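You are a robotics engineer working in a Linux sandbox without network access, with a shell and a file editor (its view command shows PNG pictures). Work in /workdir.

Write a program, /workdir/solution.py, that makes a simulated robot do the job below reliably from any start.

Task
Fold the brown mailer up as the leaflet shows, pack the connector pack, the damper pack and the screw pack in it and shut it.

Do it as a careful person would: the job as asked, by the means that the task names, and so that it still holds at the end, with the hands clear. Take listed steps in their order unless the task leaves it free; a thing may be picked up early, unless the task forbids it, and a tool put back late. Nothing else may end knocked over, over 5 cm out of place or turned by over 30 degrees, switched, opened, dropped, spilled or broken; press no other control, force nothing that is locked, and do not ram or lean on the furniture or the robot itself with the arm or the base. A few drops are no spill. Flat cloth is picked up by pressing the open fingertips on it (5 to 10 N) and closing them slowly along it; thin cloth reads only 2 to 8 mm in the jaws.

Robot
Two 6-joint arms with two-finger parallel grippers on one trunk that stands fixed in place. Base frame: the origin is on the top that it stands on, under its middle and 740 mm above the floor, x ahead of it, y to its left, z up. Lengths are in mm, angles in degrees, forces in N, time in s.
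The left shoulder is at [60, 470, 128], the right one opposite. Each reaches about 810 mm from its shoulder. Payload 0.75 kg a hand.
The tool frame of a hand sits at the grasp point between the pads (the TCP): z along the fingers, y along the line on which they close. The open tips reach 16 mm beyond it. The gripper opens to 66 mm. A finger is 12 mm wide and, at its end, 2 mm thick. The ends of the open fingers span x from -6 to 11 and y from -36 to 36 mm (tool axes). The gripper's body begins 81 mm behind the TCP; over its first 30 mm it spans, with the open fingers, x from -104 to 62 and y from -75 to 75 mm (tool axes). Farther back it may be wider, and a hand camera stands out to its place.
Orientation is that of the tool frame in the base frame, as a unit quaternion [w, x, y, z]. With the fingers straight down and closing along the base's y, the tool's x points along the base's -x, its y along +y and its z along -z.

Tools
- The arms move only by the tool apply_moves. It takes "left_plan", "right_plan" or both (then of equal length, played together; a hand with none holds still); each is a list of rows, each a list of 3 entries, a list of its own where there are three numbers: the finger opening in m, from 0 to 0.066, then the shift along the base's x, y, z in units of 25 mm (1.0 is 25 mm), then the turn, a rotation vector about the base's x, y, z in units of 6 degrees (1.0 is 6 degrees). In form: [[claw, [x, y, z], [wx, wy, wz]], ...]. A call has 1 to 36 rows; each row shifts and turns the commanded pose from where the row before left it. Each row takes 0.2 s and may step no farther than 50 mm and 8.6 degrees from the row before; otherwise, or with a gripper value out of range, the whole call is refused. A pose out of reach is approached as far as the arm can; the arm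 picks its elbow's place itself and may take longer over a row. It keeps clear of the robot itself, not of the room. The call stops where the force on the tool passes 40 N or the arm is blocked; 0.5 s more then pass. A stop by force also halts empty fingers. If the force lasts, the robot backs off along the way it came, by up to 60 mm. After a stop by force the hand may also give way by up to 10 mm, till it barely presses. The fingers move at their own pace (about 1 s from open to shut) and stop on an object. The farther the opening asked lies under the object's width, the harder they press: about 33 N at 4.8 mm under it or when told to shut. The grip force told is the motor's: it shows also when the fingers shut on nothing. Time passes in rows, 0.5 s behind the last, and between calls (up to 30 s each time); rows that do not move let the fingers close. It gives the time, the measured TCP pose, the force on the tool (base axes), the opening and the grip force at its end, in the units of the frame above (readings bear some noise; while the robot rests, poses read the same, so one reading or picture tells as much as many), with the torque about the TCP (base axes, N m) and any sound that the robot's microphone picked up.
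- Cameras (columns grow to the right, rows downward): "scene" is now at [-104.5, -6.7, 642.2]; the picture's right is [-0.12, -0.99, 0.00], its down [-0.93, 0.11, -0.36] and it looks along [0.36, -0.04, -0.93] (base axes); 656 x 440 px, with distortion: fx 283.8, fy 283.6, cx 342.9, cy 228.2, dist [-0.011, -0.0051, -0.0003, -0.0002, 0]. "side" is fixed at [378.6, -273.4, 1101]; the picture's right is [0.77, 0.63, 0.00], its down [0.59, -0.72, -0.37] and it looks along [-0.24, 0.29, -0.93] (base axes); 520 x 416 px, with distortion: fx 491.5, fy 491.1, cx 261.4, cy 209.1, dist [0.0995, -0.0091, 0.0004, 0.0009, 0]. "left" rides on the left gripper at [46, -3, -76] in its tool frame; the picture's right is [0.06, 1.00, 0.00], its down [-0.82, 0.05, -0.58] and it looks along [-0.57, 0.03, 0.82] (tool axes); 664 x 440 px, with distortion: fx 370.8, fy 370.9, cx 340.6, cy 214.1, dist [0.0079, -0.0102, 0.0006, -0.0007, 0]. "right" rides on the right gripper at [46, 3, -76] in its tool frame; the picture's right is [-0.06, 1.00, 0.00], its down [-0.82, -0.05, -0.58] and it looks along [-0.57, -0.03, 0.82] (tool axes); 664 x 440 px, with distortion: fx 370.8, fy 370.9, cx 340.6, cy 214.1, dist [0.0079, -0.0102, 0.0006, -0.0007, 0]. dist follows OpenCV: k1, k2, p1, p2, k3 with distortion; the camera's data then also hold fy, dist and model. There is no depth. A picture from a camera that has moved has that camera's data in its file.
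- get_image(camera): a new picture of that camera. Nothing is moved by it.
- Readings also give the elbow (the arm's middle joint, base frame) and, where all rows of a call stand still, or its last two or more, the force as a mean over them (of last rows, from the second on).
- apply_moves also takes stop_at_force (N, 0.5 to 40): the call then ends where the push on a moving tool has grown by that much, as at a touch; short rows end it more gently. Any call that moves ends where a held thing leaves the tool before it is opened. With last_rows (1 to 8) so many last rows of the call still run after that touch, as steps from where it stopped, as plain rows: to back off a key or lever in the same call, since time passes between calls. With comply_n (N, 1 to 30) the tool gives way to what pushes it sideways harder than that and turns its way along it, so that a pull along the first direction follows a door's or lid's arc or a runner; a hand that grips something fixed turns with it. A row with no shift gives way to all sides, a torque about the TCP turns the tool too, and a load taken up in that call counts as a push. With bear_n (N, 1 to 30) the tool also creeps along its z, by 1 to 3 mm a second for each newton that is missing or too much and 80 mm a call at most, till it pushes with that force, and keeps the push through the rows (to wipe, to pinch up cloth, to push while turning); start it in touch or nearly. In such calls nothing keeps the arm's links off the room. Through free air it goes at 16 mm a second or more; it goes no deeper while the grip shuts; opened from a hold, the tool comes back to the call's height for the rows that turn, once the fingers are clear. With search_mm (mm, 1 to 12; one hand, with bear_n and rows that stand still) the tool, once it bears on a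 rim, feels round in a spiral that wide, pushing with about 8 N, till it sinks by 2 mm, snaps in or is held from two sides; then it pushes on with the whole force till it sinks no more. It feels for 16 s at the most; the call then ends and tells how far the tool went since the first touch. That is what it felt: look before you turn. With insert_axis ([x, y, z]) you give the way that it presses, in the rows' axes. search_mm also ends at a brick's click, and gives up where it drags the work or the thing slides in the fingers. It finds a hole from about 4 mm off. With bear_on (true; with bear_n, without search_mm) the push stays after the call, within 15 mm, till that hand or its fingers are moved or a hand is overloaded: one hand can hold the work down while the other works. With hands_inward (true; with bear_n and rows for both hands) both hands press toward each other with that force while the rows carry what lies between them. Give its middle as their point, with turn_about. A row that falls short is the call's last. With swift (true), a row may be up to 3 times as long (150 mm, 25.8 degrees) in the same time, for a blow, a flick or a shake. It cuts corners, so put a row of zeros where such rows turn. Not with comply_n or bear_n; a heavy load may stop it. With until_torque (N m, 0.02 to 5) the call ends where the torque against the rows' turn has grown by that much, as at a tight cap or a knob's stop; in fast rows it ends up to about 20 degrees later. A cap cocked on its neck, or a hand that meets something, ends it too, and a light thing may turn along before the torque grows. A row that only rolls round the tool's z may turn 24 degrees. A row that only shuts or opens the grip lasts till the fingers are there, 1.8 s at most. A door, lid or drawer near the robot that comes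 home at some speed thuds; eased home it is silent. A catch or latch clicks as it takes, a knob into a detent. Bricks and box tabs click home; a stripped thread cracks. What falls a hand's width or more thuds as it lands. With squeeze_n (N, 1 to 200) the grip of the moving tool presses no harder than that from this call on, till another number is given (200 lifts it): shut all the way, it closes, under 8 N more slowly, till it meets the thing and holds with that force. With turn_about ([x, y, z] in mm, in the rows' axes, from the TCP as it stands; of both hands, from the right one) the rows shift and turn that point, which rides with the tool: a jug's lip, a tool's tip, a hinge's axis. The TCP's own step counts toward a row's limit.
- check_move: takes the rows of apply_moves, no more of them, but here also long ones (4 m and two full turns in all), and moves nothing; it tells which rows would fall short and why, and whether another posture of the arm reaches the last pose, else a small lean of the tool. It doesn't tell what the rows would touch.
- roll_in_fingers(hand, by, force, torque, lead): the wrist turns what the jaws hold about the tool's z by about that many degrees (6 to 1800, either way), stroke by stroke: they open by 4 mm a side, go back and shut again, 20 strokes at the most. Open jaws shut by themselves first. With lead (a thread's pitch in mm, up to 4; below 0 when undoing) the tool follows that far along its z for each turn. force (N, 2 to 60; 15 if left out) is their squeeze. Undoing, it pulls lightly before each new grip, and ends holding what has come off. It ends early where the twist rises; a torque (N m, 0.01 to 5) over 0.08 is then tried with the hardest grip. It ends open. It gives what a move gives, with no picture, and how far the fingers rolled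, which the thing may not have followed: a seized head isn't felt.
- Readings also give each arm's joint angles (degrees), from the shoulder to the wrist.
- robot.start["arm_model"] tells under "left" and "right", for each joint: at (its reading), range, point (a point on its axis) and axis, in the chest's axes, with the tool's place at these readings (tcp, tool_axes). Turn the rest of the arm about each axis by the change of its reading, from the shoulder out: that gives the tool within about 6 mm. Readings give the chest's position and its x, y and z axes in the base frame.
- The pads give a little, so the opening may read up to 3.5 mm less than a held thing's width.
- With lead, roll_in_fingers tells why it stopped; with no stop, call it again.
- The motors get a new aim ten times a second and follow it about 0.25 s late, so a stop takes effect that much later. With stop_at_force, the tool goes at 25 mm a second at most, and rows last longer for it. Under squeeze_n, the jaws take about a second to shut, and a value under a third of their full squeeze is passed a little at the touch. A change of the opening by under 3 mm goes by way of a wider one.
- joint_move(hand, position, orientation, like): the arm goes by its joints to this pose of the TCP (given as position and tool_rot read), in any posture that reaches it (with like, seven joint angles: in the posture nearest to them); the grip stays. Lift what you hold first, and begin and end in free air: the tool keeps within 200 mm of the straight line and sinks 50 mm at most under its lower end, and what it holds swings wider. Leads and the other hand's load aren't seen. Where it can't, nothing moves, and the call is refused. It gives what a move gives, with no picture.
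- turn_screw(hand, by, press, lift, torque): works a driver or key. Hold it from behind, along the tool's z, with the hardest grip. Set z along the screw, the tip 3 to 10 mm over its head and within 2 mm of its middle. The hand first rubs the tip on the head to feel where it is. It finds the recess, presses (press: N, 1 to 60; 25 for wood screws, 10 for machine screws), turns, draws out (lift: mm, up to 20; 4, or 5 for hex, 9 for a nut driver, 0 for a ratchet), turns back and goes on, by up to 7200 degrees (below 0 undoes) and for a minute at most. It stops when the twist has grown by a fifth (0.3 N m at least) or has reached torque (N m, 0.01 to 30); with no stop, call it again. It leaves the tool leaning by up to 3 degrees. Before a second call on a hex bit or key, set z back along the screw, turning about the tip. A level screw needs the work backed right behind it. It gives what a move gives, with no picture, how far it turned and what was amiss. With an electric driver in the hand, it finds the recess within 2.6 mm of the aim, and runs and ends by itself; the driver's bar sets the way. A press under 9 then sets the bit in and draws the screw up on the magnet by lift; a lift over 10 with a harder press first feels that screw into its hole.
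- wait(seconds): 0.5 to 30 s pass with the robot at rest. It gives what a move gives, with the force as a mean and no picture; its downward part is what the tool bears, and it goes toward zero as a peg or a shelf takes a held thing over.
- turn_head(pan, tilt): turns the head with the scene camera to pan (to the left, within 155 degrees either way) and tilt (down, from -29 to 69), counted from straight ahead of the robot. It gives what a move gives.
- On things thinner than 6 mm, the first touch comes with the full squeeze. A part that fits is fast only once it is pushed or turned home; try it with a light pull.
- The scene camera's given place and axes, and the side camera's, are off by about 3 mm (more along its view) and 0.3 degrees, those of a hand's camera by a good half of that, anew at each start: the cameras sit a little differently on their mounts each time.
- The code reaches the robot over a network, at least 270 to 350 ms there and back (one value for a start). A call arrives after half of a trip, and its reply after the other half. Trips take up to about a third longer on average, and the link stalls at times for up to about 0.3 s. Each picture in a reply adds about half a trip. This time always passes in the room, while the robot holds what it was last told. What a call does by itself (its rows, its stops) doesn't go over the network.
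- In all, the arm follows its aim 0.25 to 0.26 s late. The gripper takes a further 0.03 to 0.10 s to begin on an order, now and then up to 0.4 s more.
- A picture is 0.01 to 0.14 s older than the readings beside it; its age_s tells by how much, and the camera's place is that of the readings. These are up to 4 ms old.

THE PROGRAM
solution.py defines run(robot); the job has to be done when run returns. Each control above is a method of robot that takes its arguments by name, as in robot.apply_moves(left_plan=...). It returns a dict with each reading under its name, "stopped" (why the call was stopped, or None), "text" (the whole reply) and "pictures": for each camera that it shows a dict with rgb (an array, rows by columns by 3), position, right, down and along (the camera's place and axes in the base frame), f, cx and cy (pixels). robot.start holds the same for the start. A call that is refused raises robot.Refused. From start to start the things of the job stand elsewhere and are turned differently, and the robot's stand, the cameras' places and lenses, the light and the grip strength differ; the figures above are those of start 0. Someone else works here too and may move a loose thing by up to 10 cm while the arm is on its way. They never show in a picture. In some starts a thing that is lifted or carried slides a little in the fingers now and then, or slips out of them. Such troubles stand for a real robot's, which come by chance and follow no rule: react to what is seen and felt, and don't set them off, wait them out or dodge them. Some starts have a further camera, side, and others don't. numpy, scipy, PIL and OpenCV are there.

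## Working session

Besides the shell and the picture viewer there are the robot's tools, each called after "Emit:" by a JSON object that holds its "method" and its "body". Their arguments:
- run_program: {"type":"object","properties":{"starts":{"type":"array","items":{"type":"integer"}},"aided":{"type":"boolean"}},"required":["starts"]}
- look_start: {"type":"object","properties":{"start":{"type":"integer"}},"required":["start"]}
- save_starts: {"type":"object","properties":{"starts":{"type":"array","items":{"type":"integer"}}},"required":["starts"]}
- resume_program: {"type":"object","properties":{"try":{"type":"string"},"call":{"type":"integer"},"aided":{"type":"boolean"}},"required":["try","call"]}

Start 0 reads:
clock: 0.0
left_position: [315.6, 483.4, 230.8]
left_tool_rot: [-0.007, 0.0, 1.0, 0.001]
left_wrist_force: [-0.3, 0.2, -0.3]
left_wrist_torque: [-0.02, 0.01, 0.01]
left_finger_gap: 65.9
left_finger_force: 0.0
left_joint angles: [-2.9, -19.0, 0.0, 109.1, -0.1, 90.7, -2.9]
left_elbow: [19.0, 467.9, 431.0]
right_position: [395.6, -469.0, 203.3]
right_tool_rot: [-0.007, -0.002, 1.0, 0.001]
right_wrist_force: [0.3, -0.7, 0.0]
right_wrist_torque: [-0.02, 0.01, -0.01]
right_finger_gap: 65.9
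right_finger_force: 0.0
right_joint angles: [0.1, -3.8, 0.0, 99.2, 0.1, 85.4, -0.2]
right_elbow: [100.1, -469.9, 430.8]
chest position: [-0.0, 0.0, 128.1]
chest axes: [[1.0, 0.0, 0.0], [0.0, 1.0, 0.0], [0.0, 0.0, 1.0]]
head pan, tilt: [-6.9, 68.8]
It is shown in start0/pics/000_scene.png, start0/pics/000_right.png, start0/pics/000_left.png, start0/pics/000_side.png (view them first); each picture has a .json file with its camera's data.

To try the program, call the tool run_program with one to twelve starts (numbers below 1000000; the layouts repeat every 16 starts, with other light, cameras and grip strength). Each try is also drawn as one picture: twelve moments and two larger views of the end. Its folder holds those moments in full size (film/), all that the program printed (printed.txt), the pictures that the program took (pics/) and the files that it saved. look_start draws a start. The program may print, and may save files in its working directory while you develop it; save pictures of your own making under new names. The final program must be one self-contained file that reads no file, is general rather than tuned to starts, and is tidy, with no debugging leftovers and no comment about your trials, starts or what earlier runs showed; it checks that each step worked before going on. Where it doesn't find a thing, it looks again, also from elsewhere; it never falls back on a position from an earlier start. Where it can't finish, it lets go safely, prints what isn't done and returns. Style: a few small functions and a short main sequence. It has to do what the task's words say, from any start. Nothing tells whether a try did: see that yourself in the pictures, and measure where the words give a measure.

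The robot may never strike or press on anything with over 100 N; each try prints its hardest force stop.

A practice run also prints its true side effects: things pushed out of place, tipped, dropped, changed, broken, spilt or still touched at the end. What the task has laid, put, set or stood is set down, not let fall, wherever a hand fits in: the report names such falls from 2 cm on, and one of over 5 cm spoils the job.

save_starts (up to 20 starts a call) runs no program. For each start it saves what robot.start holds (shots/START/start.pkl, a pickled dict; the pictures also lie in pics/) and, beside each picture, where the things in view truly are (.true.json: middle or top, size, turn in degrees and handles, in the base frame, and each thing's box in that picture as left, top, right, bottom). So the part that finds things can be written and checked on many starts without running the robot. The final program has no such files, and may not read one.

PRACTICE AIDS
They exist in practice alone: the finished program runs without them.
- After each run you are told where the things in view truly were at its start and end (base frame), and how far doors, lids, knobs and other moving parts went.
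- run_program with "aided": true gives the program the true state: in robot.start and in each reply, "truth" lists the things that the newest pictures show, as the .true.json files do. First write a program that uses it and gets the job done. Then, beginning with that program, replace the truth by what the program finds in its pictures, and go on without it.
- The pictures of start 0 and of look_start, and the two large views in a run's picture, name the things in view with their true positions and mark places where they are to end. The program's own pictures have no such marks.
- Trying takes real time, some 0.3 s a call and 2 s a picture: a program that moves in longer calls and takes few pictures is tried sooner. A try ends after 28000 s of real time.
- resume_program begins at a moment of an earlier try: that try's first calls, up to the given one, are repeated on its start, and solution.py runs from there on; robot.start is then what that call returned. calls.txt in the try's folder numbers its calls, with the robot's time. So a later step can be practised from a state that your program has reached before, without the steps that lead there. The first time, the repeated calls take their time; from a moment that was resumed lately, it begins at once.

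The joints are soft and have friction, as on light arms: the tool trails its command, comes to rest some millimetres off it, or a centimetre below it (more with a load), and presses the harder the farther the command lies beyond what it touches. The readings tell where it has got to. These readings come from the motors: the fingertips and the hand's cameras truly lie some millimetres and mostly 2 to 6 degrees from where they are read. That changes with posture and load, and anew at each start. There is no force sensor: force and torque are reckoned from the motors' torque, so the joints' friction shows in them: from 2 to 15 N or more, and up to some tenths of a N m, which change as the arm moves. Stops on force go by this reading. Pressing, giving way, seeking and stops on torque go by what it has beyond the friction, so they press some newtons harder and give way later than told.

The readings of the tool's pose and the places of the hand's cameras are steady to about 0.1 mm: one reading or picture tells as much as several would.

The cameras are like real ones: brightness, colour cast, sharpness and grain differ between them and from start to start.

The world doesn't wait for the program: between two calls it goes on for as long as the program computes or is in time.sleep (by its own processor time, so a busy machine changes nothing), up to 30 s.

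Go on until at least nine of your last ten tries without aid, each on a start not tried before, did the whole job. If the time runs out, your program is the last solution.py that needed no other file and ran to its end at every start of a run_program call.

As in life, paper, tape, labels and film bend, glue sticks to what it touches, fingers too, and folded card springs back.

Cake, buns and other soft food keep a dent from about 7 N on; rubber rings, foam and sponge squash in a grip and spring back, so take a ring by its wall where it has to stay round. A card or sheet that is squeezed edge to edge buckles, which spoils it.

```bash
cd /workdir; ls -laR . | head -50; cat start0/pics/*.json; nproc; free -g
```

```text
.:
total 16
drwxr-xr-x  4 agent agent 4096 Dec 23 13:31 .
drwxr-xr-x 22 root  root  4096 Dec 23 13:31 ..
drwxr-xr-x  2 agent agent 4096 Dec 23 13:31 pics
drwxr-xr-x  3 agent agent 4096 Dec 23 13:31 start0

./pics:
total 8
drwxr-xr-x 2 agent agent 4096 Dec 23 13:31 .
drwxr-xr-x 4 agent agent 4096 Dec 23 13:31 ..

./start0:
total 12
drwxr-xr-x 3 agent agent 4096 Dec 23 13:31 .
drwxr-xr-x 4 agent agent 4096 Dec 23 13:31 ..
drwxr-xr-x 2 agent agent 4096 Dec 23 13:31 pics

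./start0/pics:
total 1424
drwxr-xr-x 2 agent agent   4096 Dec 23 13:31 .
drwxr-xr-x 3 agent agent   4096 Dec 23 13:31 ..
-rw-r--r-- 1 agent agent    274 Jan  1  1970 000_left.json
-rw-r--r-- 1 agent agent 329698 Jan  1  1970 000_left.png
-rw-r--r-- 1 agent agent    276 Jan  1  1970 000_right.json
-rw-r--r-- 1 agent agent 382125 Jan  1  1970 000_right.png
-rw-r--r-- 1 agent agent    275 Jan  1  1970 000_scene.json
-rw-r--r-- 1 agent agent 377331 Jan  1  1970 000_scene.png
-rw-r--r-- 1 agent agent    273 Jan  1  1970 000_side.json
-rw-r--r-- 1 agent agent 332192 Jan  1  1970 000_side.png
{"position": [271.3, 480.6, 306.6], "right": [-0.0612, 0.9982, 0.0024], "down": [0.8247, 0.0493, 0.5635], "along": [0.5624, 0.0365, -0.8261], "f": 370.8, "cx": 340.6, "cy": 214.1, "fy": 370.9, "dist": [0.0079, -0.0102, 0.0006, -0.0007, 0], "model": "radial", "age_s": 0.128}{"position": [351.1, -466.2, 279.8], "right": [0.0553, 0.9984, 0.0013], "down": [0.8255, -0.0464, 0.5626], "along": [0.5617, -0.0299, -0.8267], "f": 370.8, "cx": 340.6, "cy": 214.1, "fy": 370.9, "dist": [0.0079, -0.0102, 0.0006, -0.0007, 0], "model": "radial", "age_s": 0.097}{"position": [-104.5, -6.7, 642.2], "right": [-0.1206, -0.9927, 0.0], "down": [-0.9252, 0.1124, -0.3624], "along": [0.3597, -0.0437, -0.932], "f": 283.8, "cx": 342.9, "cy": 228.2, "fy": 283.6, "dist": [-0.011, -0.0051, -0.0003, -0.0002, 0], "model": "radial", "age_s": 0.096}{"position": [378.6, -273.4, 1101.0], "right": [0.7741, 0.633, 0.0], "down": [0.5877, -0.7187, -0.3715], "along": [-0.2352, 0.2876, -0.9284], "f": 491.5, "cx": 261.4, "cy": 209.1, "fy": 491.1, "dist": [0.0995, -0.0091, 0.0004, 0.0009, 0], "model": "radial", "age_s": 0.117}2
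               total        used        free      shared  buff/cache   available
Mem:               3           0           3           0           0           3
Swap:              0           0           0
```

View /workdir/start0/pics/000_scene.png

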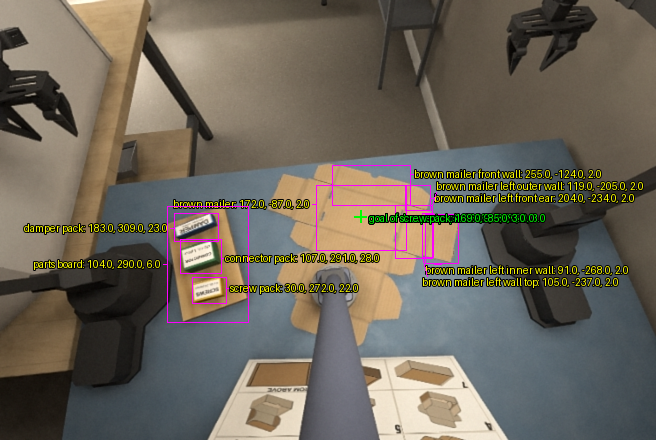

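View /workdir/start0/pics/000_side.png

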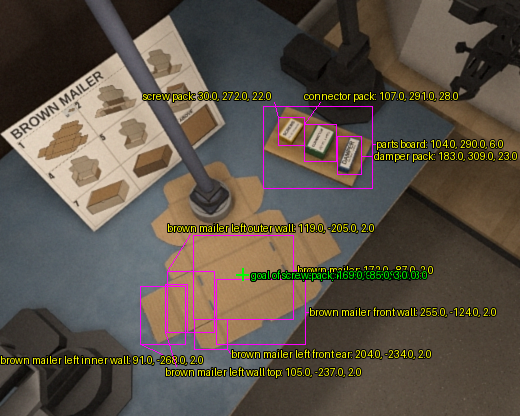

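View /workdir/start0/pics/000_left.png

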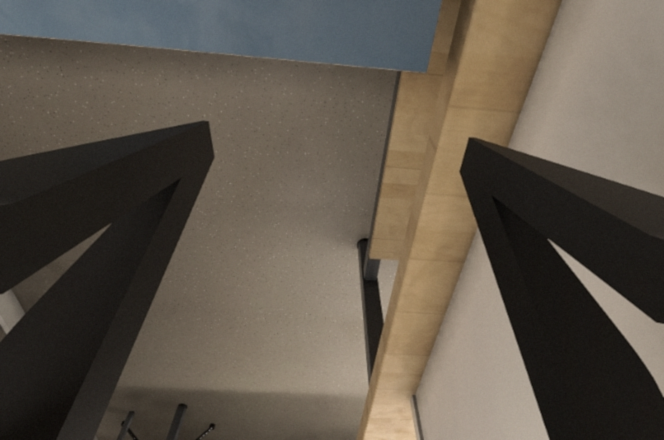

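View /workdir/start0/pics/000_right.png

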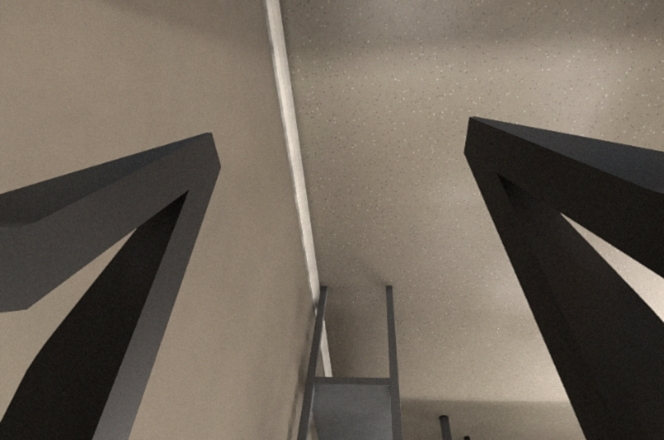

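Emit:
{"method": "save_starts", "body": {"starts": [0,1,2,3,4,5,6,7,8,9,10,11,12,13,14,15]}}

```text
shots/0: start.pkl, pics/000_scene.true.json, pics/000_right.true.json, pics/000_left.true.json, pics/000_side.true.json
shots/1: start.pkl, pics/000_scene.true.json, pics/000_right.true.json, pics/000_left.true.json, pics/000_side.true.json
shots/2: start.pkl, pics/000_scene.true.json, pics/000_right.true.json, pics/000_left.true.json, pics/000_side.true.json
shots/3: start.pkl, pics/000_scene.true.json, pics/000_right.true.json, pics/000_left.true.json, pics/000_side.true.json
shots/4: start.pkl, pics/000_scene.true.json, pics/000_right.true.json, pics/000_left.true.json, pics/000_side.true.json
shots/5: start.pkl, pics/000_scene.true.json, pics/000_right.true.json, pics/000_left.true.json, pics/000_side.true.json
shots/6: start.pkl, pics/000_scene.true.json, pics/000_right.true.json, pics/000_left.true.json, pics/000_side.true.json
shots/7: start.pkl, pics/000_scene.true.json, pics/000_right.true.json, pics/000_left.true.json, pics/000_side.true.json
shots/8: start.pkl, pics/000_scene.true.json, pics/000_right.true.json, pics/000_left.true.json, pics/000_side.true.json
shots/9: start.pkl, pics/000_scene.true.json, pics/000_right.true.json, pics/000_left.true.json, pics/000_side.true.json
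shots/10: start.pkl, pics/000_scene.true.json, pics/000_right.true.json, pics/000_left.true.json, pics/000_side.true.json
shots/11: start.pkl, pics/000_scene.true.json, pics/000_right.true.json, pics/000_left.true.json, pics/000_side.true.json
shots/12: start.pkl, pics/000_scene.true.json, pics/000_right.true.json, pics/000_left.true.json, pics/000_side.true.json
shots/13: start.pkl, pics/000_scene.true.json, pics/000_right.true.json, pics/000_left.true.json, pics/000_side.true.json
shots/14: start.pkl, pics/000_scene.true.json, pics/000_right.true.json, pics/000_left.true.json, pics/000_side.true.json
shots/15: start.pkl, pics/000_scene.true.json, pics/000_right.true.json, pics/000_left.true.json, pics/000_side.true.json
```

```bash
cd /workdir; ls -R shots/0; python3 -c "
import json,pickle
for c in ['scene','side']:
    d=json.load(open('shots/0/pics/000_%s.true.json'%c))
    print(json.dumps(d,indent=None)[:6000])
s=pickle.load(open('shots/0/start.pkl','rb'))
for k,v in s.items():
    if k!='pictures': print(k,v)
for k,v in s['pictures'].items(): print(k,{a:(b if a!='rgb' else b.shape) for a,b in v.items()})
"; python3 -V; pip list 2>/dev/null
```

```text
shots/0:
pics
start.pkl

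shots/0/pics:
000_left.json
000_left.png
000_left.true.json
000_right.json
000_right.png
000_right.true.json
000_scene.json
000_scene.png
000_scene.true.json
000_side.json
000_side.png
000_side.true.json
{"time_s": 0.0, "things": [{"name": "brown mailer", "centre": [172.0, -87.0, 2.0], "size": [196.0, 118.0, 3.0], "yaw": 66.0, "tilt": 0, "foot_top_z": [0.0, 3.0], "box": [316, 185, 406, 250]}, {"name": "connector pack", "centre": [107.0, 291.0, 28.0], "size": [70.0, 52.0, 32.0], "yaw": 103.0, "tilt": 0, "foot_top_z": [12.0, 44.0], "box": [180, 239, 221, 273]}, {"name": "brown mailer inside", "top": [169.0, -85.0, 3.0], "size": [152.0, 91.0], "yaw": 66.0}, {"name": "damper pack", "centre": [183.0, 309.0, 23.0], "size": [90.0, 28.0, 22.0], "yaw": 108.0, "tilt": 0, "foot_top_z": [12.0, 34.0], "box": [174, 213, 218, 241]}, {"name": "screw pack", "centre": [30.0, 272.0, 22.0], "size": [60.0, 40.0, 20.0], "yaw": 98.0, "tilt": 0, "foot_top_z": [12.0, 32.0], "box": [192, 277, 226, 303]}, {"name": "parts board", "centre": [104.0, 290.0, 6.0], "size": [140.0, 240.0, 12.0], "yaw": 104.0, "tilt": 0, "foot_top_z": [0.0, 12.0], "box": [167, 206, 248, 322]}, {"name": "brown mailer left front ear", "centre": [204.0, -234.0, 2.0], "handles": [[192.0, -251.0, 2.0]], "moves": "turns", "axis": [-0.91, 0.41, 0.0], "pivot": [217.0, -211.0, 2.0], "now": -0.0, "shut_open": [90.0, 0.0], "box": [405, 185, 430, 210]}, {"name": "brown mailer left inner wall", "centre": [91.0, -268.0, 2.0], "handles": [[81.0, -290.0, 2.0]], "moves": "turns", "axis": [-0.91, 0.41, 0.0], "pivot": [103.0, -240.0, 2.0], "now": 0.0, "shut_open": [90.0, 0.0], "box": [425, 214, 458, 263]}, {"name": "brown mailer left wall top", "centre": [105.0, -237.0, 2.0], "moves": "turns", "axis": [-0.91, 0.41, 0.0], "pivot": [106.0, -234.0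, 2.0], "now": 0.0, "shut_open": [90.0, 0.0], "box": [422, 213, 433, 257]}, {"name": "brown mailer front wall", "centre": [255.0, -124.0, 2.0], "moves": "turns", "axis": [-0.41, -0.91, 0.0], "pivot": [226.0, -111.0, 2.0], "now": 0.0, "shut_open": [90.0, 0.0], "box": [332, 165, 410, 205]}, {"name": "brown mailer left outer wall", "centre": [119.0, -205.0, 2.0], "moves": "turns", "axis": [-0.91, 0.41, 0.0], "pivot": [132.0, -176.0, 2.0], "now": -0.0, "shut_open": [90.0, 0.0], "box": [395, 205, 432, 258]}]}
{"time_s": 0.0, "things": [{"name": "brown mailer", "centre": [172.0, -87.0, 2.0], "size": [196.0, 118.0, 3.0], "yaw": 66.0, "tilt": 0, "foot_top_z": [0.0, 3.0], "box": [193, 235, 293, 319]}, {"name": "connector pack", "centre": [107.0, 291.0, 28.0], "size": [70.0, 52.0, 32.0], "yaw": 103.0, "tilt": 0, "foot_top_z": [12.0, 44.0], "box": [304, 124, 336, 161]}, {"name": "brown mailer inside", "top": [169.0, -85.0, 3.0], "size": [152.0, 91.0], "yaw": 66.0}, {"name": "damper pack", "centre": [183.0, 309.0, 23.0], "size": [90.0, 28.0, 22.0], "yaw": 108.0, "tilt": 0, "foot_top_z": [12.0, 34.0], "box": [337, 136, 361, 174]}, {"name": "screw pack", "centre": [30.0, 272.0, 22.0], "size": [60.0, 40.0, 20.0], "yaw": 98.0, "tilt": 0, "foot_top_z": [12.0, 32.0], "box": [278, 117, 304, 145]}, {"name": "parts board", "centre": [104.0, 290.0, 6.0], "size": [140.0, 240.0, 12.0], "yaw": 104.0, "tilt": 0, "foot_top_z": [0.0, 12.0], "box": [263, 106, 372, 188]}, {"name": "brown mailer left front ear", "centre": [204.0, -234.0, 2.0], "handles": [[192.0, -251.0, 2.0]], "moves": "turns", "axis": [-0.91, 0.41, 0.0], "pivot": [217.0, -211.0, 2.0], "now": -0.0, "shut_open": [90.0, 0.0], "box": [194, 319, 227, 349]}, {"name": "brown mailer left inner wall", "centre": [91.0, -268.0, 2.0], "handles":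 [[81.0, -290.0, 2.0]], "moves": "turns", "axis": [-0.91, 0.41, 0.0], "pivot": [103.0, -240.0, 2.0], "now": 0.0, "shut_open": [90.0, 0.0], "box": [140, 286, 185, 344]}, {"name": "brown mailer left wall top", "centre": [105.0, -237.0, 2.0], "moves": "turns", "axis": [-0.91, 0.41, 0.0], "pivot": [106.0, -234.0, 2.0], "now": 0.0, "shut_open": [90.0, 0.0], "box": [165, 284, 187, 332]}, {"name": "brown mailer front wall", "centre": [255.0, -124.0, 2.0], "moves": "turns", "axis": [-0.41, -0.91, 0.0], "pivot": [226.0, -111.0, 2.0], "now": 0.0, "shut_open": [90.0, 0.0], "box": [216, 279, 305, 344]}, {"name": "brown mailer left outer wall", "centre": [119.0, -205.0, 2.0], "moves": "turns", "axis": [-0.91, 0.41, 0.0], "pivot": [132.0, -176.0, 2.0], "now": -0.0, "shut_open": [90.0, 0.0], "box": [167, 271, 214, 332]}]}
stopped None
text clock: 0.0
left_position: [315.6, 483.4, 230.8]
left_tool_rot: [-0.007, 0.0, 1.0, 0.001]
left_wrist_force: [-0.3, 0.2, -0.3]
left_wrist_torque: [-0.02, 0.01, 0.01]
left_finger_gap: 65.9
left_finger_force: 0.0
left_joint angles: [-2.9, -19.0, 0.0, 109.1, -0.1, 90.7, -2.9]
left_elbow: [19.0, 467.9, 431.0]
right_position: [395.6, -469.0, 203.3]
right_tool_rot: [-0.007, -0.002, 1.0, 0.001]
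right_wrist_force: [0.3, -0.7, 0.0]
right_wrist_torque: [-0.02, 0.01, -0.01]
right_finger_gap: 65.9
right_finger_force: 0.0
right_joint angles: [0.1, -3.8, 0.0, 99.2, 0.1, 85.4, -0.2]
right_elbow: [100.1, -469.9, 430.8]
chest position: [-0.0, 0.0, 128.1]
chest axes: [[1.0, 0.0, 0.0], [0.0, 1.0, 0.0], [0.0, 0.0, 1.0]]
head pan, tilt: [-6.9, 68.8]
clock 0.0
left_position [315.6, 483.4, 230.8]
left_tool_rot [-0.007, 0.0, 1.0, 0.001]
left_wrist_force [-0.3, 0.2, -0.3]
left_wrist_torque [-0.02, 0.01, 0.01]
left_finger_gap 65.9
left_finger_force 0.0
left_joint angles [-2.9, -19.0, 0.0, 109.1, -0.1, 90.7, -2.9]
left_elbow [19.0, 467.9, 431.0]
right_position [395.6, -469.0, 203.3]
right_tool_rot [-0.007, -0.002, 1.0, 0.001]
right_wrist_force [0.3, -0.7, 0.0]
right_wrist_torque [-0.02, 0.01, -0.01]
right_finger_gap 65.9
right_finger_force 0.0
right_joint angles [0.1, -3.8, 0.0, 99.2, 0.1, 85.4, -0.2]
right_elbow [100.1, -469.9, 430.8]
chest position [-0.0, 0.0, 128.1]
chest axes [[1.0, 0.0, 0.0], [0.0, 1.0, 0.0], [0.0, 0.0, 1.0]]
head pan, tilt [-6.9, 68.8]
arm_model {'left': {'at': [-2.94, -19.0, 0.0, 109.12, -0.13, 90.69, -2.95], 'range': [[-175.0, 175.0], [-104.0, 70.0], [0.0, 0.0], [2.0, 178.0], [-175.0, 175.0], [-105.0, 126.0], [-175.0, 175.0]], 'point': [[60.0, 470.0, -48.0], [60.0, 470.0, 0.0], [60.0, 470.0, 0.0], [18.7, 467.9, 303.1], [218.4, 478.1, 302.7], [318.3, 483.3, 302.5], [316.8, 483.4, 197.8]], 'axis': [[0.0, 0.0, -1.0], [-0.0513, 0.9987, 0.0], [0.0, 0.0, 0.0], [-0.0513, 0.9987, 0.0], [-0.9987, -0.0513, 0.002], [-0.0513, 0.9987, 0.0022], [0.014, -0.0015, 0.9999]], 'slides': [False, False, False, False, False, False, False], 'tcp': [315.5, 483.6, 102.8], 'tool_axes': [[-0.9999, -0.0007, 0.0132], [-0.0007, 1.0, 0.0015], [-0.0132, 0.0015, -0.9999]]}, 'right': {'at':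 [0.07, -3.76, 0.0, 99.17, 0.12, 85.43, -0.21], 'range': [[-175.0, 175.0], [-104.0, 70.0], [0.0, 0.0], [2.0, 178.0], [-175.0, 175.0], [-105.0, 126.0], [-175.0, 175.0]], 'point': [[60.0, -470.0, -48.0], [60.0, -470.0, 0.0], [60.0, -470.0, 0.0], [99.8, -470.0, 303.3], [298.9, -469.7, 284.4], [398.4, -469.6, 275.0], [396.9, -469.4, 170.3]], 'axis': [[0.0, 0.0, 1.0], [-0.0012, 1.0, 0.0], [0.0, 0.0, 0.0], [-0.0012, 1.0, 0.0], [0.9955, 0.0012, -0.0943], [-0.001, 1.0, 0.0021], [-0.0147, 0.0021, -0.9999]], 'slides': [False, False, False, False, False, False, False], 'tcp': [395.6, -469.2, 75.3], 'tool_axes': [[-0.9999, -0.0039, 0.0139], [-0.0038, 1.0, 0.0022], [-0.0139, 0.0021, -0.9999]]}}
scene {'position': array([-104.5,   -6.7,  642.2]), 'right': array([-0.1206, -0.9927,  0.    ]), 'down': array([-0.9252,  0.1124, -0.3624]), 'along': array([ 0.3597, -0.0437, -0.932 ]), 'f': 283.8, 'cx': 342.9, 'cy': 228.2, 'fy': 283.6, 'dist': array([-0.011 , -0.0051, -0.0003, -0.0002,  0.    ]), 'model': 'radial', 'age_s': 0.096, 'rgb': (440, 656, 3)}
right {'position': array([ 351.1, -466.2,  279.8]), 'right': array([0.0553, 0.9984, 0.0013]), 'down': array([ 0.8255, -0.0464,  0.5626]), 'along': array([ 0.5617, -0.0299, -0.8267]), 'f': 370.8, 'cx': 340.6, 'cy': 214.1, 'fy': 370.9, 'dist': array([ 0.0079, -0.0102,  0.0006, -0.0007,  0.    ]), 'model': 'radial', 'age_s': 0.097, 'rgb': (440, 664, 3)}
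left {'position': array([271.3, 480.6, 306.6]), 'right': array([-0.0612,  0.9982,  0.0024]), 'down': array([0.8247, 0.0493, 0.5635]), 'along': array([ 0.5624,  0.0365, -0.8261]), 'f': 370.8, 'cx': 340.6, 'cy': 214.1, 'fy': 370.9, 'dist': array([ 0.0079, -0.0102,  0.0006, -0.0007,  0.    ]), 'model': 'radial', 'age_s': 0.128, 'rgb': (440, 664, 3)}
side {'position': array([ 378.6, -273.4, 1101. ]), 'right': array([0.7741, 0.633 , 0.    ]), 'down': array([ 0.5877, -0.7187, -0.3715]), 'along': array([-0.2352,  0.2876, -0.9284]), 'f': 491.5, 'cx': 261.4, 'cy': 209.1, 'fy': 491.1, 'dist': array([ 0.0995, -0.0091,  0.0004,  0.0009,  0.    ]), 'model': 'radial', 'age_s': 0.117, 'rgb': (416, 520, 3)}
Python 3.13.15
```

```bash
cd /workdir; python3 -c "
import json,pickle,numpy as np
from PIL import Image
for i in range(16):
    s=pickle.load(open('shots/%d/start.pkl'%i,'rb'))
    print('==',i,list(s['pictures']),s['head pan, tilt'],s['left_position'],s['right_position'],s['pictures']['scene']['position'],s['pictures']['scene']['f'],s['pictures']['scene']['rgb'].shape, s['arm_model']['left']['point'][0])
    seen={}
    for c in ['scene','side','left','right']:
        try: d=json.load(open('shots/%d/pics/000_%s.true.json'%(i,c)))
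        except: continue
        for t in d['things']: seen[t['name']]=t
    for n,t in seen.items():
        if 'moves' in t: print('   ',n,t['centre'],t['pivot'],t.get('handles'))
        else: print('   ',n,t.get('centre',t.get('top')),t['size'],t['yaw'])
ims=[Image.fromarray(pickle.load(open('shots/%d/start.pkl'%i,'rb'))['pictures']['scene']['rgb']) for i in range(16)]
for k in range(2):
    M=Image.new('RGB',(660*3,440*3))
    for j in range(8):
        M.paste(ims[k*8+j],((j%3)*660,(j//3)*440))
    M.save('m%d.png'%k)
"
```

```text
== 0 ['scene', 'right', 'left', 'side'] [-6.9, 68.8] [315.6, 483.4, 230.8] [395.6, -469.0, 203.3] [-104.5   -6.7  642.2] 283.8 (440, 656, 3) [60.0, 470.0, -48.0]
    brown mailer [172.0, -87.0, 2.0] [196.0, 118.0, 3.0] 66.0
    connector pack [107.0, 291.0, 28.0] [70.0, 52.0, 32.0] 103.0
    brown mailer inside [169.0, -85.0, 3.0] [152.0, 91.0] 66.0
    damper pack [183.0, 309.0, 23.0] [90.0, 28.0, 22.0] 108.0
    screw pack [30.0, 272.0, 22.0] [60.0, 40.0, 20.0] 98.0
    parts board [104.0, 290.0, 6.0] [140.0, 240.0, 12.0] 104.0
    brown mailer left front ear [204.0, -234.0, 2.0] [217.0, -211.0, 2.0] [[192.0, -251.0, 2.0]]
    brown mailer left inner wall [91.0, -268.0, 2.0] [103.0, -240.0, 2.0] [[81.0, -290.0, 2.0]]
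    brown mailer left wall top [105.0, -237.0, 2.0] [106.0, -234.0, 2.0] None
    brown mailer front wall [255.0, -124.0, 2.0] [226.0, -111.0, 2.0] None
    brown mailer left outer wall [119.0, -205.0, 2.0] [132.0, -176.0, 2.0] None
== 1 ['scene', 'right', 'left', 'side'] [10.0, 59.0] [273.8, 316.0, 332.4] [395.0, -470.0, 203.5] [-93.2  11.7 652.7] 312.5 (440, 656, 3) [60.0, 470.0, -48.0]
    brown mailer [180.0, -43.0, 2.0] [196.0, 118.0, 3.0] 66.0
    connector pack [141.0, 334.0, 28.0] [70.0, 52.0, 32.0] 86.0
    brown mailer inside [177.0, -41.0, 3.0] [152.0, 91.0] 66.0
    damper pack [220.0, 330.0, 23.0] [90.0, 28.0, 22.0] 91.0
    screw pack [62.0, 338.0, 22.0] [60.0, 40.0, 20.0] 81.0
    parts board [138.0, 334.0, 6.0] [140.0, 240.0, 12.0] 87.0
    brown mailer right inner wall [262.0, 139.0, 2.0] [249.0, 110.0, 2.0] [[271.0, 160.0, 2.0]]
    brown mailer right wall top [248.0, 107.0, 2.0] [246.0, 104.0, 2.0] None
    brown mailer left front ear [212.0, -190.0, 2.0] [224.0, -167.0, 2.0] [[200.0, -207.0, 2.0]]
    brown mailer right outer wall [233.0, 76.0, 2.0] [220.0, 47.0, 2.0] None
    brown mailer right back ear [149.0, 104.0, 2.0] [136.0, 81.0, 2.0] [[161.0, 121.0, 2.0]]
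    brown mailer right lid wing [61.0, 132.0, 2.0] [54.0, 109.0, 2.0] [[59.0, 157.0, 2.0]]
    brown mailer left inner wall [98.0, -225.0, 2.0] [111.0, -196.0, 2.0] [[89.0, -246.0, 2.0]]
    brown mailer right front ear [311.0, 31.0, 2.0] [302.0, 6.0, 2.0] [[316.0, 51.0, 2.0]]
    brown mailer left wall top [113.0, -193.0, 2.0] [114.0, -190.0, 2.0] None
== 2 ['scene', 'right', 'left', 'side'] [27.2, 68.8] [353.0, 378.9, 315.8] [395.7, -470.2, 203.4] [-110.3   25.6  642.2] 314.2 (440, 656, 3) [60.0, 470.0, -48.0]
    brown mailer [168.0, -78.0, 2.0] [196.0, 118.0, 3.0] 118.0
    connector pack [116.0, 256.0, 28.0] [70.0, 52.0, 32.0] 106.0
    brown mailer inside [164.0, -80.0, 3.0] [152.0, 91.0] 118.0
    damper pack [191.0, 279.0, 23.0] [90.0, 28.0, 22.0] 111.0
    screw pack [40.0, 232.0, 22.0] [60.0, 40.0, 20.0] 101.0
    brown mailer left inner wall [262.0, -254.0, 2.0] [247.0, -227.0, 2.0] [[273.0, -274.0, 2.0]]
    brown mailer left wall top [245.0, -224.0, 2.0] [244.0, -221.0, 2.0] None
    brown mailer left outer wall [229.0, -193.0, 2.0] [214.0, -165.0, 2.0] None
    brown mailer left front ear [304.0, -143.0, 2.0] [293.0, -119.0, 2.0] [[310.0, -163.0, 2.0]]
    brown mailer left back ear [146.0, -227.0, 2.0] [132.0, -205.0, 2.0] [[159.0, -244.0, 2.0]]
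    parts board [113.0, 255.0, 6.0] [140.0, 240.0, 12.0] 107.0
    brown mailer left lid wing [61.0, -260.0, 2.0] [52.0, -239.0, 2.0] [[61.0, -286.0, 2.0]]
== 3 ['scene', 'right', 'left', 'side'] [33.2, 68.8] [311.0, 372.7, 272.8] [395.0, -470.6, 203.0] [-113.2   30.7  642.2] 320.8 (440, 656, 3) [60.0, 470.0, -48.0]
    brown mailer [179.0, -29.0, 2.0] [196.0, 118.0, 3.0] 78.0
    connector pack [126.0, 269.0, 28.0] [70.0, 52.0, 32.0] 99.0
    brown mailer inside [175.0, -29.0, 3.0] [152.0, 91.0] 78.0
    damper pack [204.0, 282.0, 23.0] [90.0, 28.0, 22.0] 104.0
    screw pack [48.0, 256.0, 22.0] [60.0, 40.0, 20.0] 94.0
    parts board [123.0, 268.0, 6.0] [140.0, 240.0, 12.0] 100.0
    brown mailer right inner wall [220.0, 166.0, 2.0] [213.0, 135.0, 2.0] [[224.0, 188.0, 2.0]]
    brown mailer right wall top [212.0, 132.0, 2.0] [212.0, 129.0, 2.0] None
    brown mailer left front ear [241.0, -166.0, 2.0] [248.0, -141.0, 2.0] [[233.0, -186.0, 2.0]]
    brown mailer right outer wall [205.0, 98.0, 2.0] [199.0, 67.0, 2.0] None
    brown mailer right front ear [291.0, 71.0, 2.0] [287.0, 45.0, 2.0] [[291.0, 92.0, 2.0]]
    brown mailer left inner wall [138.0, -224.0, 2.0] [144.0, -194.0, 2.0] [[133.0, -247.0, 2.0]]
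    brown mailer left wall top [145.0, -191.0, 2.0] [145.0, -187.0, 2.0] None
    brown mailer right back ear [116.0, 108.0, 2.0] [109.0, 82.0, 2.0] [[124.0, 127.0, 2.0]]
    brown mailer left outer wall [152.0, -157.0, 2.0] [158.0, -126.0, 2.0] None
== 4 ['scene', 'right', 'left', 'side'] [5.1, 61.1] [372.2, 407.5, 311.1] [395.7, -470.2, 203.4] [-95.    5.8 650.3] 348.0 (440, 656, 3) [60.0, 470.0, -48.0]
    brown mailer [181.0, -98.0, 2.0] [196.0, 118.0, 3.0] 110.0
    connector pack [136.0, 288.0, 28.0] [70.0, 52.0, 32.0] 95.0
    brown mailer inside [178.0, -99.0, 3.0] [152.0, 91.0] 110.0
    damper pack [215.0, 297.0, 23.0] [90.0, 28.0, 22.0] 100.0
    screw pack [58.0, 279.0, 22.0] [60.0, 40.0, 20.0] 90.0
    brown mailer left inner wall [249.0, -285.0, 2.0] [239.0, -256.0, 2.0] [[257.0, -307.0, 2.0]]
    brown mailer left wall top [238.0, -253.0, 2.0] [237.0, -250.0, 2.0] None
    brown mailer left front ear [307.0, -181.0, 2.0] [300.0, -156.0, 2.0] [[310.0, -202.0, 2.0]]
    brown mailer left outer wall [226.0, -220.0, 2.0] [215.0, -190.0, 2.0] None
    brown mailer left back ear [139.0, -242.0, 2.0] [128.0, -218.0, 2.0] [[150.0, -260.0, 2.0]]
    parts board [133.0, 288.0, 6.0] [140.0, 240.0, 12.0] 96.0
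== 5 ['scene', 'right', 'left', 'side'] [10.8, 64.0] [308.1, 413.9, 318.5] [395.6, -470.2, 203.4] [-99.1  11.6 647. ] 341.1 (440, 656, 3) [60.0, 470.0, -48.0]
    brown mailer [152.0, -108.0, 2.0] [196.0, 118.0, 3.0] 70.0
    connector pack [135.0, 282.0, 28.0] [70.0, 52.0, 32.0] 85.0
    brown mailer inside [148.0, -107.0, 3.0] [152.0, 91.0] 70.0
    damper pack [214.0, 277.0, 23.0] [90.0, 28.0, 22.0] 90.0
    screw pack [56.0, 288.0, 22.0] [60.0, 40.0, 20.0] 80.0
    brown mailer left front ear [194.0, -253.0, 2.0] [205.0, -229.0, 2.0] [[183.0, -271.0, 2.0]]
    parts board [132.0, 282.0, 6.0] [140.0, 240.0, 12.0] 86.0
    brown mailer left inner wall [84.0, -295.0, 2.0] [94.0, -266.0, 2.0] [[75.0, -317.0, 2.0]]
    brown mailer left wall top [95.0, -263.0, 2.0] [97.0, -260.0, 2.0] None
    brown mailer front wall [237.0, -139.0, 2.0] [208.0, -129.0, 2.0] None
    brown mailer left outer wall [107.0, -230.0, 2.0] [118.0, -200.0, 2.0] None
== 6 ['scene', 'right', 'left', 'side'] [0.6, 63.3] [311.0, 424.4, 251.6] [395.4, -470.1, 203.6] [-97.2   0.7 647.8] 280.6 (440, 656, 3) [60.0, 470.0, -48.0]
    brown mailer [165.0, -93.0, 2.0] [196.0, 118.0, 3.0] 75.0
    connector pack [130.0, 284.0, 28.0] [70.0, 52.0, 32.0] 84.0
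    brown mailer inside [161.0, -92.0, 3.0] [152.0, 91.0] 75.0
    damper pack [209.0, 277.0, 23.0] [90.0, 28.0, 22.0] 89.0
    screw pack [52.0, 291.0, 22.0] [60.0, 40.0, 20.0] 79.0
    parts board [127.0, 284.0, 6.0] [140.0, 240.0, 12.0] 85.0
    brown mailer left front ear [219.0, -234.0, 2.0] [228.0, -209.0, 2.0] [[209.0, -253.0, 2.0]]
    brown mailer left inner wall [112.0, -285.0, 2.0] [120.0, -255.0, 2.0] [[106.0, -308.0, 2.0]]
    brown mailer left wall top [121.0, -252.0, 2.0] [122.0, -249.0, 2.0] None
    brown mailer left outer wall [130.0, -219.0, 2.0] [139.0, -188.0, 2.0] None
    brown mailer right inner wall [218.0, 99.0, 2.0] [210.0, 69.0, 2.0] [[224.0, 121.0, 2.0]]
    brown mailer front wall [252.0, -117.0, 2.0] [222.0, -109.0, 2.0] None
    brown mailer right wall top [209.0, 66.0, 2.0] [208.0, 62.0, 2.0] None
== 7 ['scene', 'right', 'left', 'side'] [14.4, 59.3] [291.4, 378.6, 331.0] [395.5, -470.5, 203.2] [-94.7  16.8 652.4] 342.5 (440, 656, 3) [60.0, 470.0, -48.0]
    brown mailer [183.0, -49.0, 2.0] [196.0, 118.0, 3.0] 97.0
    connector pack [130.0, 287.0, 28.0] [70.0, 52.0, 32.0] 86.0
    brown mailer inside [179.0, -49.0, 3.0] [152.0, 91.0] 97.0
    damper pack [209.0, 284.0, 23.0] [90.0, 28.0, 22.0] 91.0
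    screw pack [51.0, 291.0, 22.0] [60.0, 40.0, 20.0] 81.0
    brown mailer left inner wall [207.0, -246.0, 2.0] [203.0, -216.0, 2.0] [[210.0, -269.0, 2.0]]
    parts board [127.0, 287.0, 6.0] [140.0, 240.0, 12.0] 87.0
    brown mailer left wall top [203.0, -212.0, 2.0] [202.0, -209.0, 2.0] None
    brown mailer left front ear [286.0, -158.0, 2.0] [285.0, -132.0, 2.0] [[285.0, -179.0, 2.0]]
    brown mailer left outer wall [198.0, -178.0, 2.0] [195.0, -146.0, 2.0] None
    brown mailer right inner wall [159.0, 149.0, 2.0] [162.0, 118.0, 2.0] [[156.0, 172.0, 2.0]]
    brown mailer right wall top [163.0, 115.0, 2.0] [163.0, 111.0, 2.0] None
    brown mailer right front ear [257.0, 82.0, 2.0] [262.0, 57.0, 2.0] [[250.0, 103.0, 2.0]]
== 8 ['scene', 'right', 'left', 'side'] [22.4, 68.8] [269.3, 320.6, 333.0] [395.8, -470.3, 203.6] [-108.3   21.3  642.2] 317.3 (440, 656, 3) [60.0, 470.0, -48.0]
    brown mailer [175.0, -41.0, 2.0] [196.0, 118.0, 3.0] 113.0
    connector pack [123.0, 302.0, 28.0] [70.0, 52.0, 32.0] 83.0
    brown mailer inside [172.0, -42.0, 3.0] [152.0, 91.0] 113.0
    damper pack [201.0, 294.0, 23.0] [90.0, 28.0, 22.0] 88.0
    screw pack [44.0, 310.0, 22.0] [60.0, 40.0, 20.0] 78.0
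    brown mailer left inner wall [254.0, -224.0, 2.0] [241.0, -195.0, 2.0] [[263.0, -245.0, 2.0]]
    parts board [120.0, 303.0, 6.0] [140.0, 240.0, 12.0] 84.0
    brown mailer left wall top [240.0, -192.0, 2.0] [239.0, -189.0, 2.0] None
    brown mailer right front ear [210.0, 106.0, 2.0] [222.0, 82.0, 2.0] [[198.0, 123.0, 2.0]]
    brown mailer left outer wall [226.0, -160.0, 2.0] [214.0, -131.0, 2.0] None
    brown mailer right inner wall [97.0, 142.0, 2.0] [109.0, 114.0, 2.0] [[88.0, 164.0, 2.0]]
    brown mailer left front ear [305.0, -117.0, 2.0] [296.0, -92.0, 2.0] [[309.0, -138.0, 2.0]]
    brown mailer right wall top [111.0, 111.0, 2.0] [112.0, 108.0, 2.0] None
    brown mailer left back ear [141.0, -187.0, 2.0] [129.0, -164.0, 2.0] [[153.0, -205.0, 2.0]]
    brown mailer right outer wall [124.0, 79.0, 2.0] [137.0, 50.0, 2.0] None
== 9 ['scene', 'right', 'left', 'side'] [20.7, 65.1] [294.9, 335.3, 282.9] [395.2, -470.8, 203.2] [-103.3   21.4  645.9] 366.2 (440, 656, 3) [60.0, 470.0, -48.0]
    brown mailer [175.0, -96.0, 2.0] [196.0, 118.0, 3.0] 64.0
    connector pack [141.0, 306.0, 28.0] [70.0, 52.0, 32.0] 81.0
    brown mailer inside [171.0, -94.0, 3.0] [152.0, 91.0] 64.0
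    damper pack [219.0, 295.0, 23.0] [90.0, 28.0, 22.0] 86.0
    screw pack [63.0, 317.0, 22.0] [60.0, 40.0, 20.0] 76.0
    parts board [138.0, 306.0, 6.0] [140.0, 240.0, 12.0] 82.0
    brown mailer left front ear [202.0, -244.0, 2.0] [215.0, -221.0, 2.0] [[189.0, -261.0, 2.0]]
    brown mailer right inner wall [262.0, 83.0, 2.0] [249.0, 55.0, 2.0] [[272.0, 104.0, 2.0]]
    brown mailer right wall top [247.0, 52.0, 2.0] [246.0, 49.0, 2.0] None
    brown mailer front wall [256.0, -136.0, 2.0] [228.0, -122.0, 2.0] None
    brown mailer left inner wall [87.0, -275.0, 2.0] [101.0, -247.0, 2.0] [[77.0, -296.0, 2.0]]
    brown mailer left wall top [102.0, -244.0, 2.0] [104.0, -241.0, 2.0] None
    brown mailer right back ear [148.0, 52.0, 2.0] [134.0, 29.0, 2.0] [[160.0, 69.0, 2.0]]
    brown mailer right outer wall [232.0, 21.0, 2.0] [218.0, -8.0, 2.0] None
    brown mailer left outer wall [118.0, -213.0, 2.0] [132.0, -184.0, 2.0] None
    brown mailer right lid wing [61.0, 82.0, 2.0] [53.0, 60.0, 2.0] [[60.0, 108.0, 2.0]]
== 10 ['scene', 'right', 'left', 'side'] [15.3, 68.8] [350.8, 373.6, 305.6] [395.3, -468.9, 203.5] [-106.1   14.7  642.2] 341.6 (440, 656, 3) [60.0, 470.0, -48.0]
    brown mailer [165.0, -93.0, 2.0] [196.0, 118.0, 3.0] 55.0
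    connector pack [158.0, 262.0, 28.0] [70.0, 52.0, 32.0] 86.0
    brown mailer inside [162.0, -91.0, 3.0] [152.0, 91.0] 55.0
    damper pack [236.0, 257.0, 23.0] [90.0, 28.0, 22.0] 91.0
    screw pack [79.0, 267.0, 22.0] [60.0, 40.0, 20.0] 81.0
    parts board [155.0, 262.0, 6.0] [140.0, 240.0, 12.0] 87.0
    brown mailer left front ear [169.0, -244.0, 2.0] [186.0, -223.0, 2.0] [[154.0, -258.0, 2.0]]
    brown mailer front wall [239.0, -145.0, 2.0] [214.0, -127.0, 2.0] None
    brown mailer right inner wall [279.0, 70.0, 2.0] [262.0, 45.0, 2.0] [[293.0, 89.0, 2.0]]
== 11 ['scene', 'right', 'left', 'side'] [2.6, 65.4] [298.7, 395.0, 286.5] [395.5, -469.9, 203.3] [-99.9   2.7 645.6] 298.9 (440, 656, 3) [60.0, 470.0, -48.0]
    brown mailer [179.0, -80.0, 2.0] [196.0, 118.0, 3.0] 110.0
    connector pack [100.0, 315.0, 28.0] [70.0, 52.0, 32.0] 89.0
    brown mailer inside [175.0, -81.0, 3.0] [152.0, 91.0] 110.0
    damper pack [179.0, 315.0, 23.0] [90.0, 28.0, 22.0] 94.0
    screw pack [21.0, 314.0, 22.0] [60.0, 40.0, 20.0] 84.0
    brown mailer left inner wall [248.0, -267.0, 2.0] [237.0, -237.0, 2.0] [[256.0, -288.0, 2.0]]
    brown mailer left wall top [236.0, -234.0, 2.0] [235.0, -231.0, 2.0] None
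    parts board [97.0, 315.0, 6.0] [140.0, 240.0, 12.0] 90.0
    brown mailer left outer wall [224.0, -202.0, 2.0] [213.0, -172.0, 2.0] None
    brown mailer left front ear [304.0, -163.0, 2.0] [297.0, -137.0, 2.0] [[308.0, -183.0, 2.0]]
    brown mailer left back ear [137.0, -224.0, 2.0] [126.0, -200.0, 2.0] [[148.0, -242.0, 2.0]]
    brown mailer right front ear [220.0, 65.0, 2.0] [231.0, 41.0, 2.0] [[209.0, 83.0, 2.0]]
    brown mailer right inner wall [110.0, 107.0, 2.0] [120.0, 78.0, 2.0] [[102.0, 129.0, 2.0]]
== 12 ['scene', 'right', 'left', 'side'] [-5.8, 68.8] [316.8, 349.2, 229.0] [395.1, -470.7, 203.3] [-104.4   -5.7  642.2] 273.5 (440, 656, 3) [60.0, 470.0, -48.0]
    brown mailer [174.0, -61.0, 2.0] [196.0, 118.0, 3.0] 67.0
    connector pack [119.0, 284.0, 28.0] [70.0, 52.0, 32.0] 121.0
    brown mailer inside [170.0, -60.0, 3.0] [152.0, 91.0] 67.0
    damper pack [186.0, 326.0, 23.0] [90.0, 28.0, 22.0] 126.0
    screw pack [53.0, 242.0, 22.0] [60.0, 40.0, 20.0] 116.0
    parts board [117.0, 282.0, 6.0] [140.0, 240.0, 12.0] 122.0
    brown mailer right inner wall [253.0, 122.0, 2.0] [240.0, 93.0, 2.0] [[262.0, 143.0, 2.0]]
    brown mailer right wall top [239.0, 90.0, 2.0] [238.0, 87.0, 2.0] None
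    brown mailer left front ear [207.0, -208.0, 2.0] [220.0, -185.0, 2.0] [[195.0, -225.0, 2.0]]
    brown mailer right outer wall [225.0, 58.0, 2.0] [213.0, 29.0, 2.0] None
    brown mailer right back ear [140.0, 85.0, 2.0] [128.0, 62.0, 2.0] [[152.0, 103.0, 2.0]]
    brown mailer right front ear [304.0, 15.0, 2.0] [295.0, -10.0, 2.0] [[308.0, 35.0, 2.0]]
    brown mailer right lid wing [52.0, 112.0, 2.0] [45.0, 89.0, 2.0] [[50.0, 137.0, 2.0]]
    brown mailer left inner wall [94.0, -244.0, 2.0] [107.0, -215.0, 2.0] [[85.0, -265.0, 2.0]]
    brown mailer left wall top [108.0, -213.0, 2.0] [110.0, -209.0, 2.0] None
    brown mailer front wall [256.0, -97.0, 2.0] [228.0, -85.0, 2.0] None
== 13 ['scene', 'right', 'left', 'side'] [1.1, 62.1] [366.1, 434.5, 256.0] [395.4, -470.0, 203.5] [-95.8   1.3 649.2] 364.3 (440, 656, 3) [60.0, 470.0, -48.0]
    brown mailer [181.0, -66.0, 2.0] [196.0, 118.0, 3.0] 109.0
    connector pack [148.0, 281.0, 28.0] [70.0, 52.0, 32.0] 108.0
    brown mailer inside [178.0, -67.0, 3.0] [152.0, 91.0] 109.0
    damper pack [223.0, 308.0, 23.0] [90.0, 28.0, 22.0] 113.0
    screw pack [74.0, 255.0, 22.0] [60.0, 40.0, 20.0] 103.0
    brown mailer left inner wall [246.0, -254.0, 2.0] [236.0, -225.0, 2.0] [[254.0, -276.0, 2.0]]
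    brown mailer left wall top [235.0, -222.0, 2.0] [234.0, -218.0, 2.0] None
    parts board [145.0, 280.0, 6.0] [140.0, 240.0, 12.0] 109.0
    brown mailer left outer wall [224.0, -189.0, 2.0] [213.0, -159.0, 2.0] None
    brown mailer left front ear [305.0, -151.0, 2.0] [299.0, -126.0, 2.0] [[308.0, -172.0, 2.0]]
    brown mailer left back ear [137.0, -209.0, 2.0] [126.0, -185.0, 2.0] [[147.0, -228.0, 2.0]]
== 14 ['scene', 'right', 'left', 'side'] [27.2, 68.8] [332.9, 415.9, 254.6] [288.7, 14.1, 204.7] [-110.2   25.6  642.2] 311.6 (440, 656, 3) [60.0, 470.0, -48.0]
    brown mailer [169.0, -53.0, 2.0] [196.0, 118.0, 3.0] 109.0
    connector pack [124.0, 289.0, 28.0] [70.0, 52.0, 32.0] 119.0
    brown mailer inside [165.0, -54.0, 3.0] [152.0, 91.0] 109.0
    damper pack [192.0, 328.0, 23.0] [90.0, 28.0, 22.0] 124.0
    screw pack [55.0, 249.0, 22.0] [60.0, 40.0, 20.0] 114.0
    brown mailer front wall [254.0, -23.0, 2.0] [224.0, -33.0, 2.0] None
    brown mailer right front ear [212.0, 91.0, 2.0] [223.0, 67.0, 2.0] [[202.0, 109.0, 2.0]]
    brown mailer left front ear [293.0, -138.0, 2.0] [286.0, -112.0, 2.0] [[296.0, -158.0, 2.0]]
    brown mailer right outer wall [125.0, 69.0, 2.0] [136.0, 40.0, 2.0] None
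    brown mailer right wall top [114.0, 102.0, 2.0] [115.0, 99.0, 2.0] None
    brown mailer left outer wall [212.0, -176.0, 2.0] [201.0, -146.0, 2.0] None
    brown mailer right inner wall [102.0, 135.0, 2.0] [112.0, 105.0, 2.0] [[94.0, 157.0, 2.0]]
    brown mailer back wall [83.0, -83.0, 2.0] [113.0, -73.0, 2.0] None
    brown mailer left wall top [223.0, -209.0, 2.0] [222.0, -205.0, 2.0] None
    brown mailer right back ear [44.0, 31.0, 2.0] [51.0, 6.0, 2.0] [[41.0, 52.0, 2.0]]
    brown mailer left inner wall [235.0, -241.0, 2.0] [225.0, -212.0, 2.0] [[243.0, -263.0, 2.0]]
== 15 ['scene', 'right', 'left', 'side'] [12.8, 59.6] [332.5, 454.7, 328.0] [395.4, -469.6, 203.3] [-94.5  14.8 652. ] 314.0 (440, 656, 3) [60.0, 470.0, -48.0]
    brown mailer [198.0, -43.0, 2.0] [196.0, 118.0, 3.0] 118.0
    connector pack [207.0, 286.0, 28.0] [70.0, 52.0, 32.0] 98.0
    brown mailer inside [195.0, -45.0, 3.0] [152.0, 91.0] 118.0
    damper pack [285.0, 298.0, 23.0] [90.0, 28.0, 22.0] 103.0
    screw pack [129.0, 273.0, 22.0] [60.0, 40.0, 20.0] 93.0
    brown mailer left inner wall [291.0, -220.0, 2.0] [277.0, -192.0, 2.0] [[302.0, -240.0, 2.0]]
    brown mailer left wall top [275.0, -189.0, 2.0] [273.0, -186.0, 2.0] None
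    parts board [204.0, 285.0, 6.0] [140.0, 240.0, 12.0] 99.0
    brown mailer left outer wall [259.0, -158.0, 2.0] [244.0, -130.0, 2.0] None
    brown mailer left back ear [176.0, -192.0, 2.0] [162.0, -170.0, 2.0] [[189.0, -209.0, 2.0]]
    brown mailer left front ear [334.0, -109.0, 2.0] [323.0, -85.0, 2.0] [[340.0, -129.0, 2.0]]
    brown mailer left lid wing [90.0, -225.0, 2.0] [81.0, -203.0, 2.0] [[90.0, -251.0, 2.0]]
```

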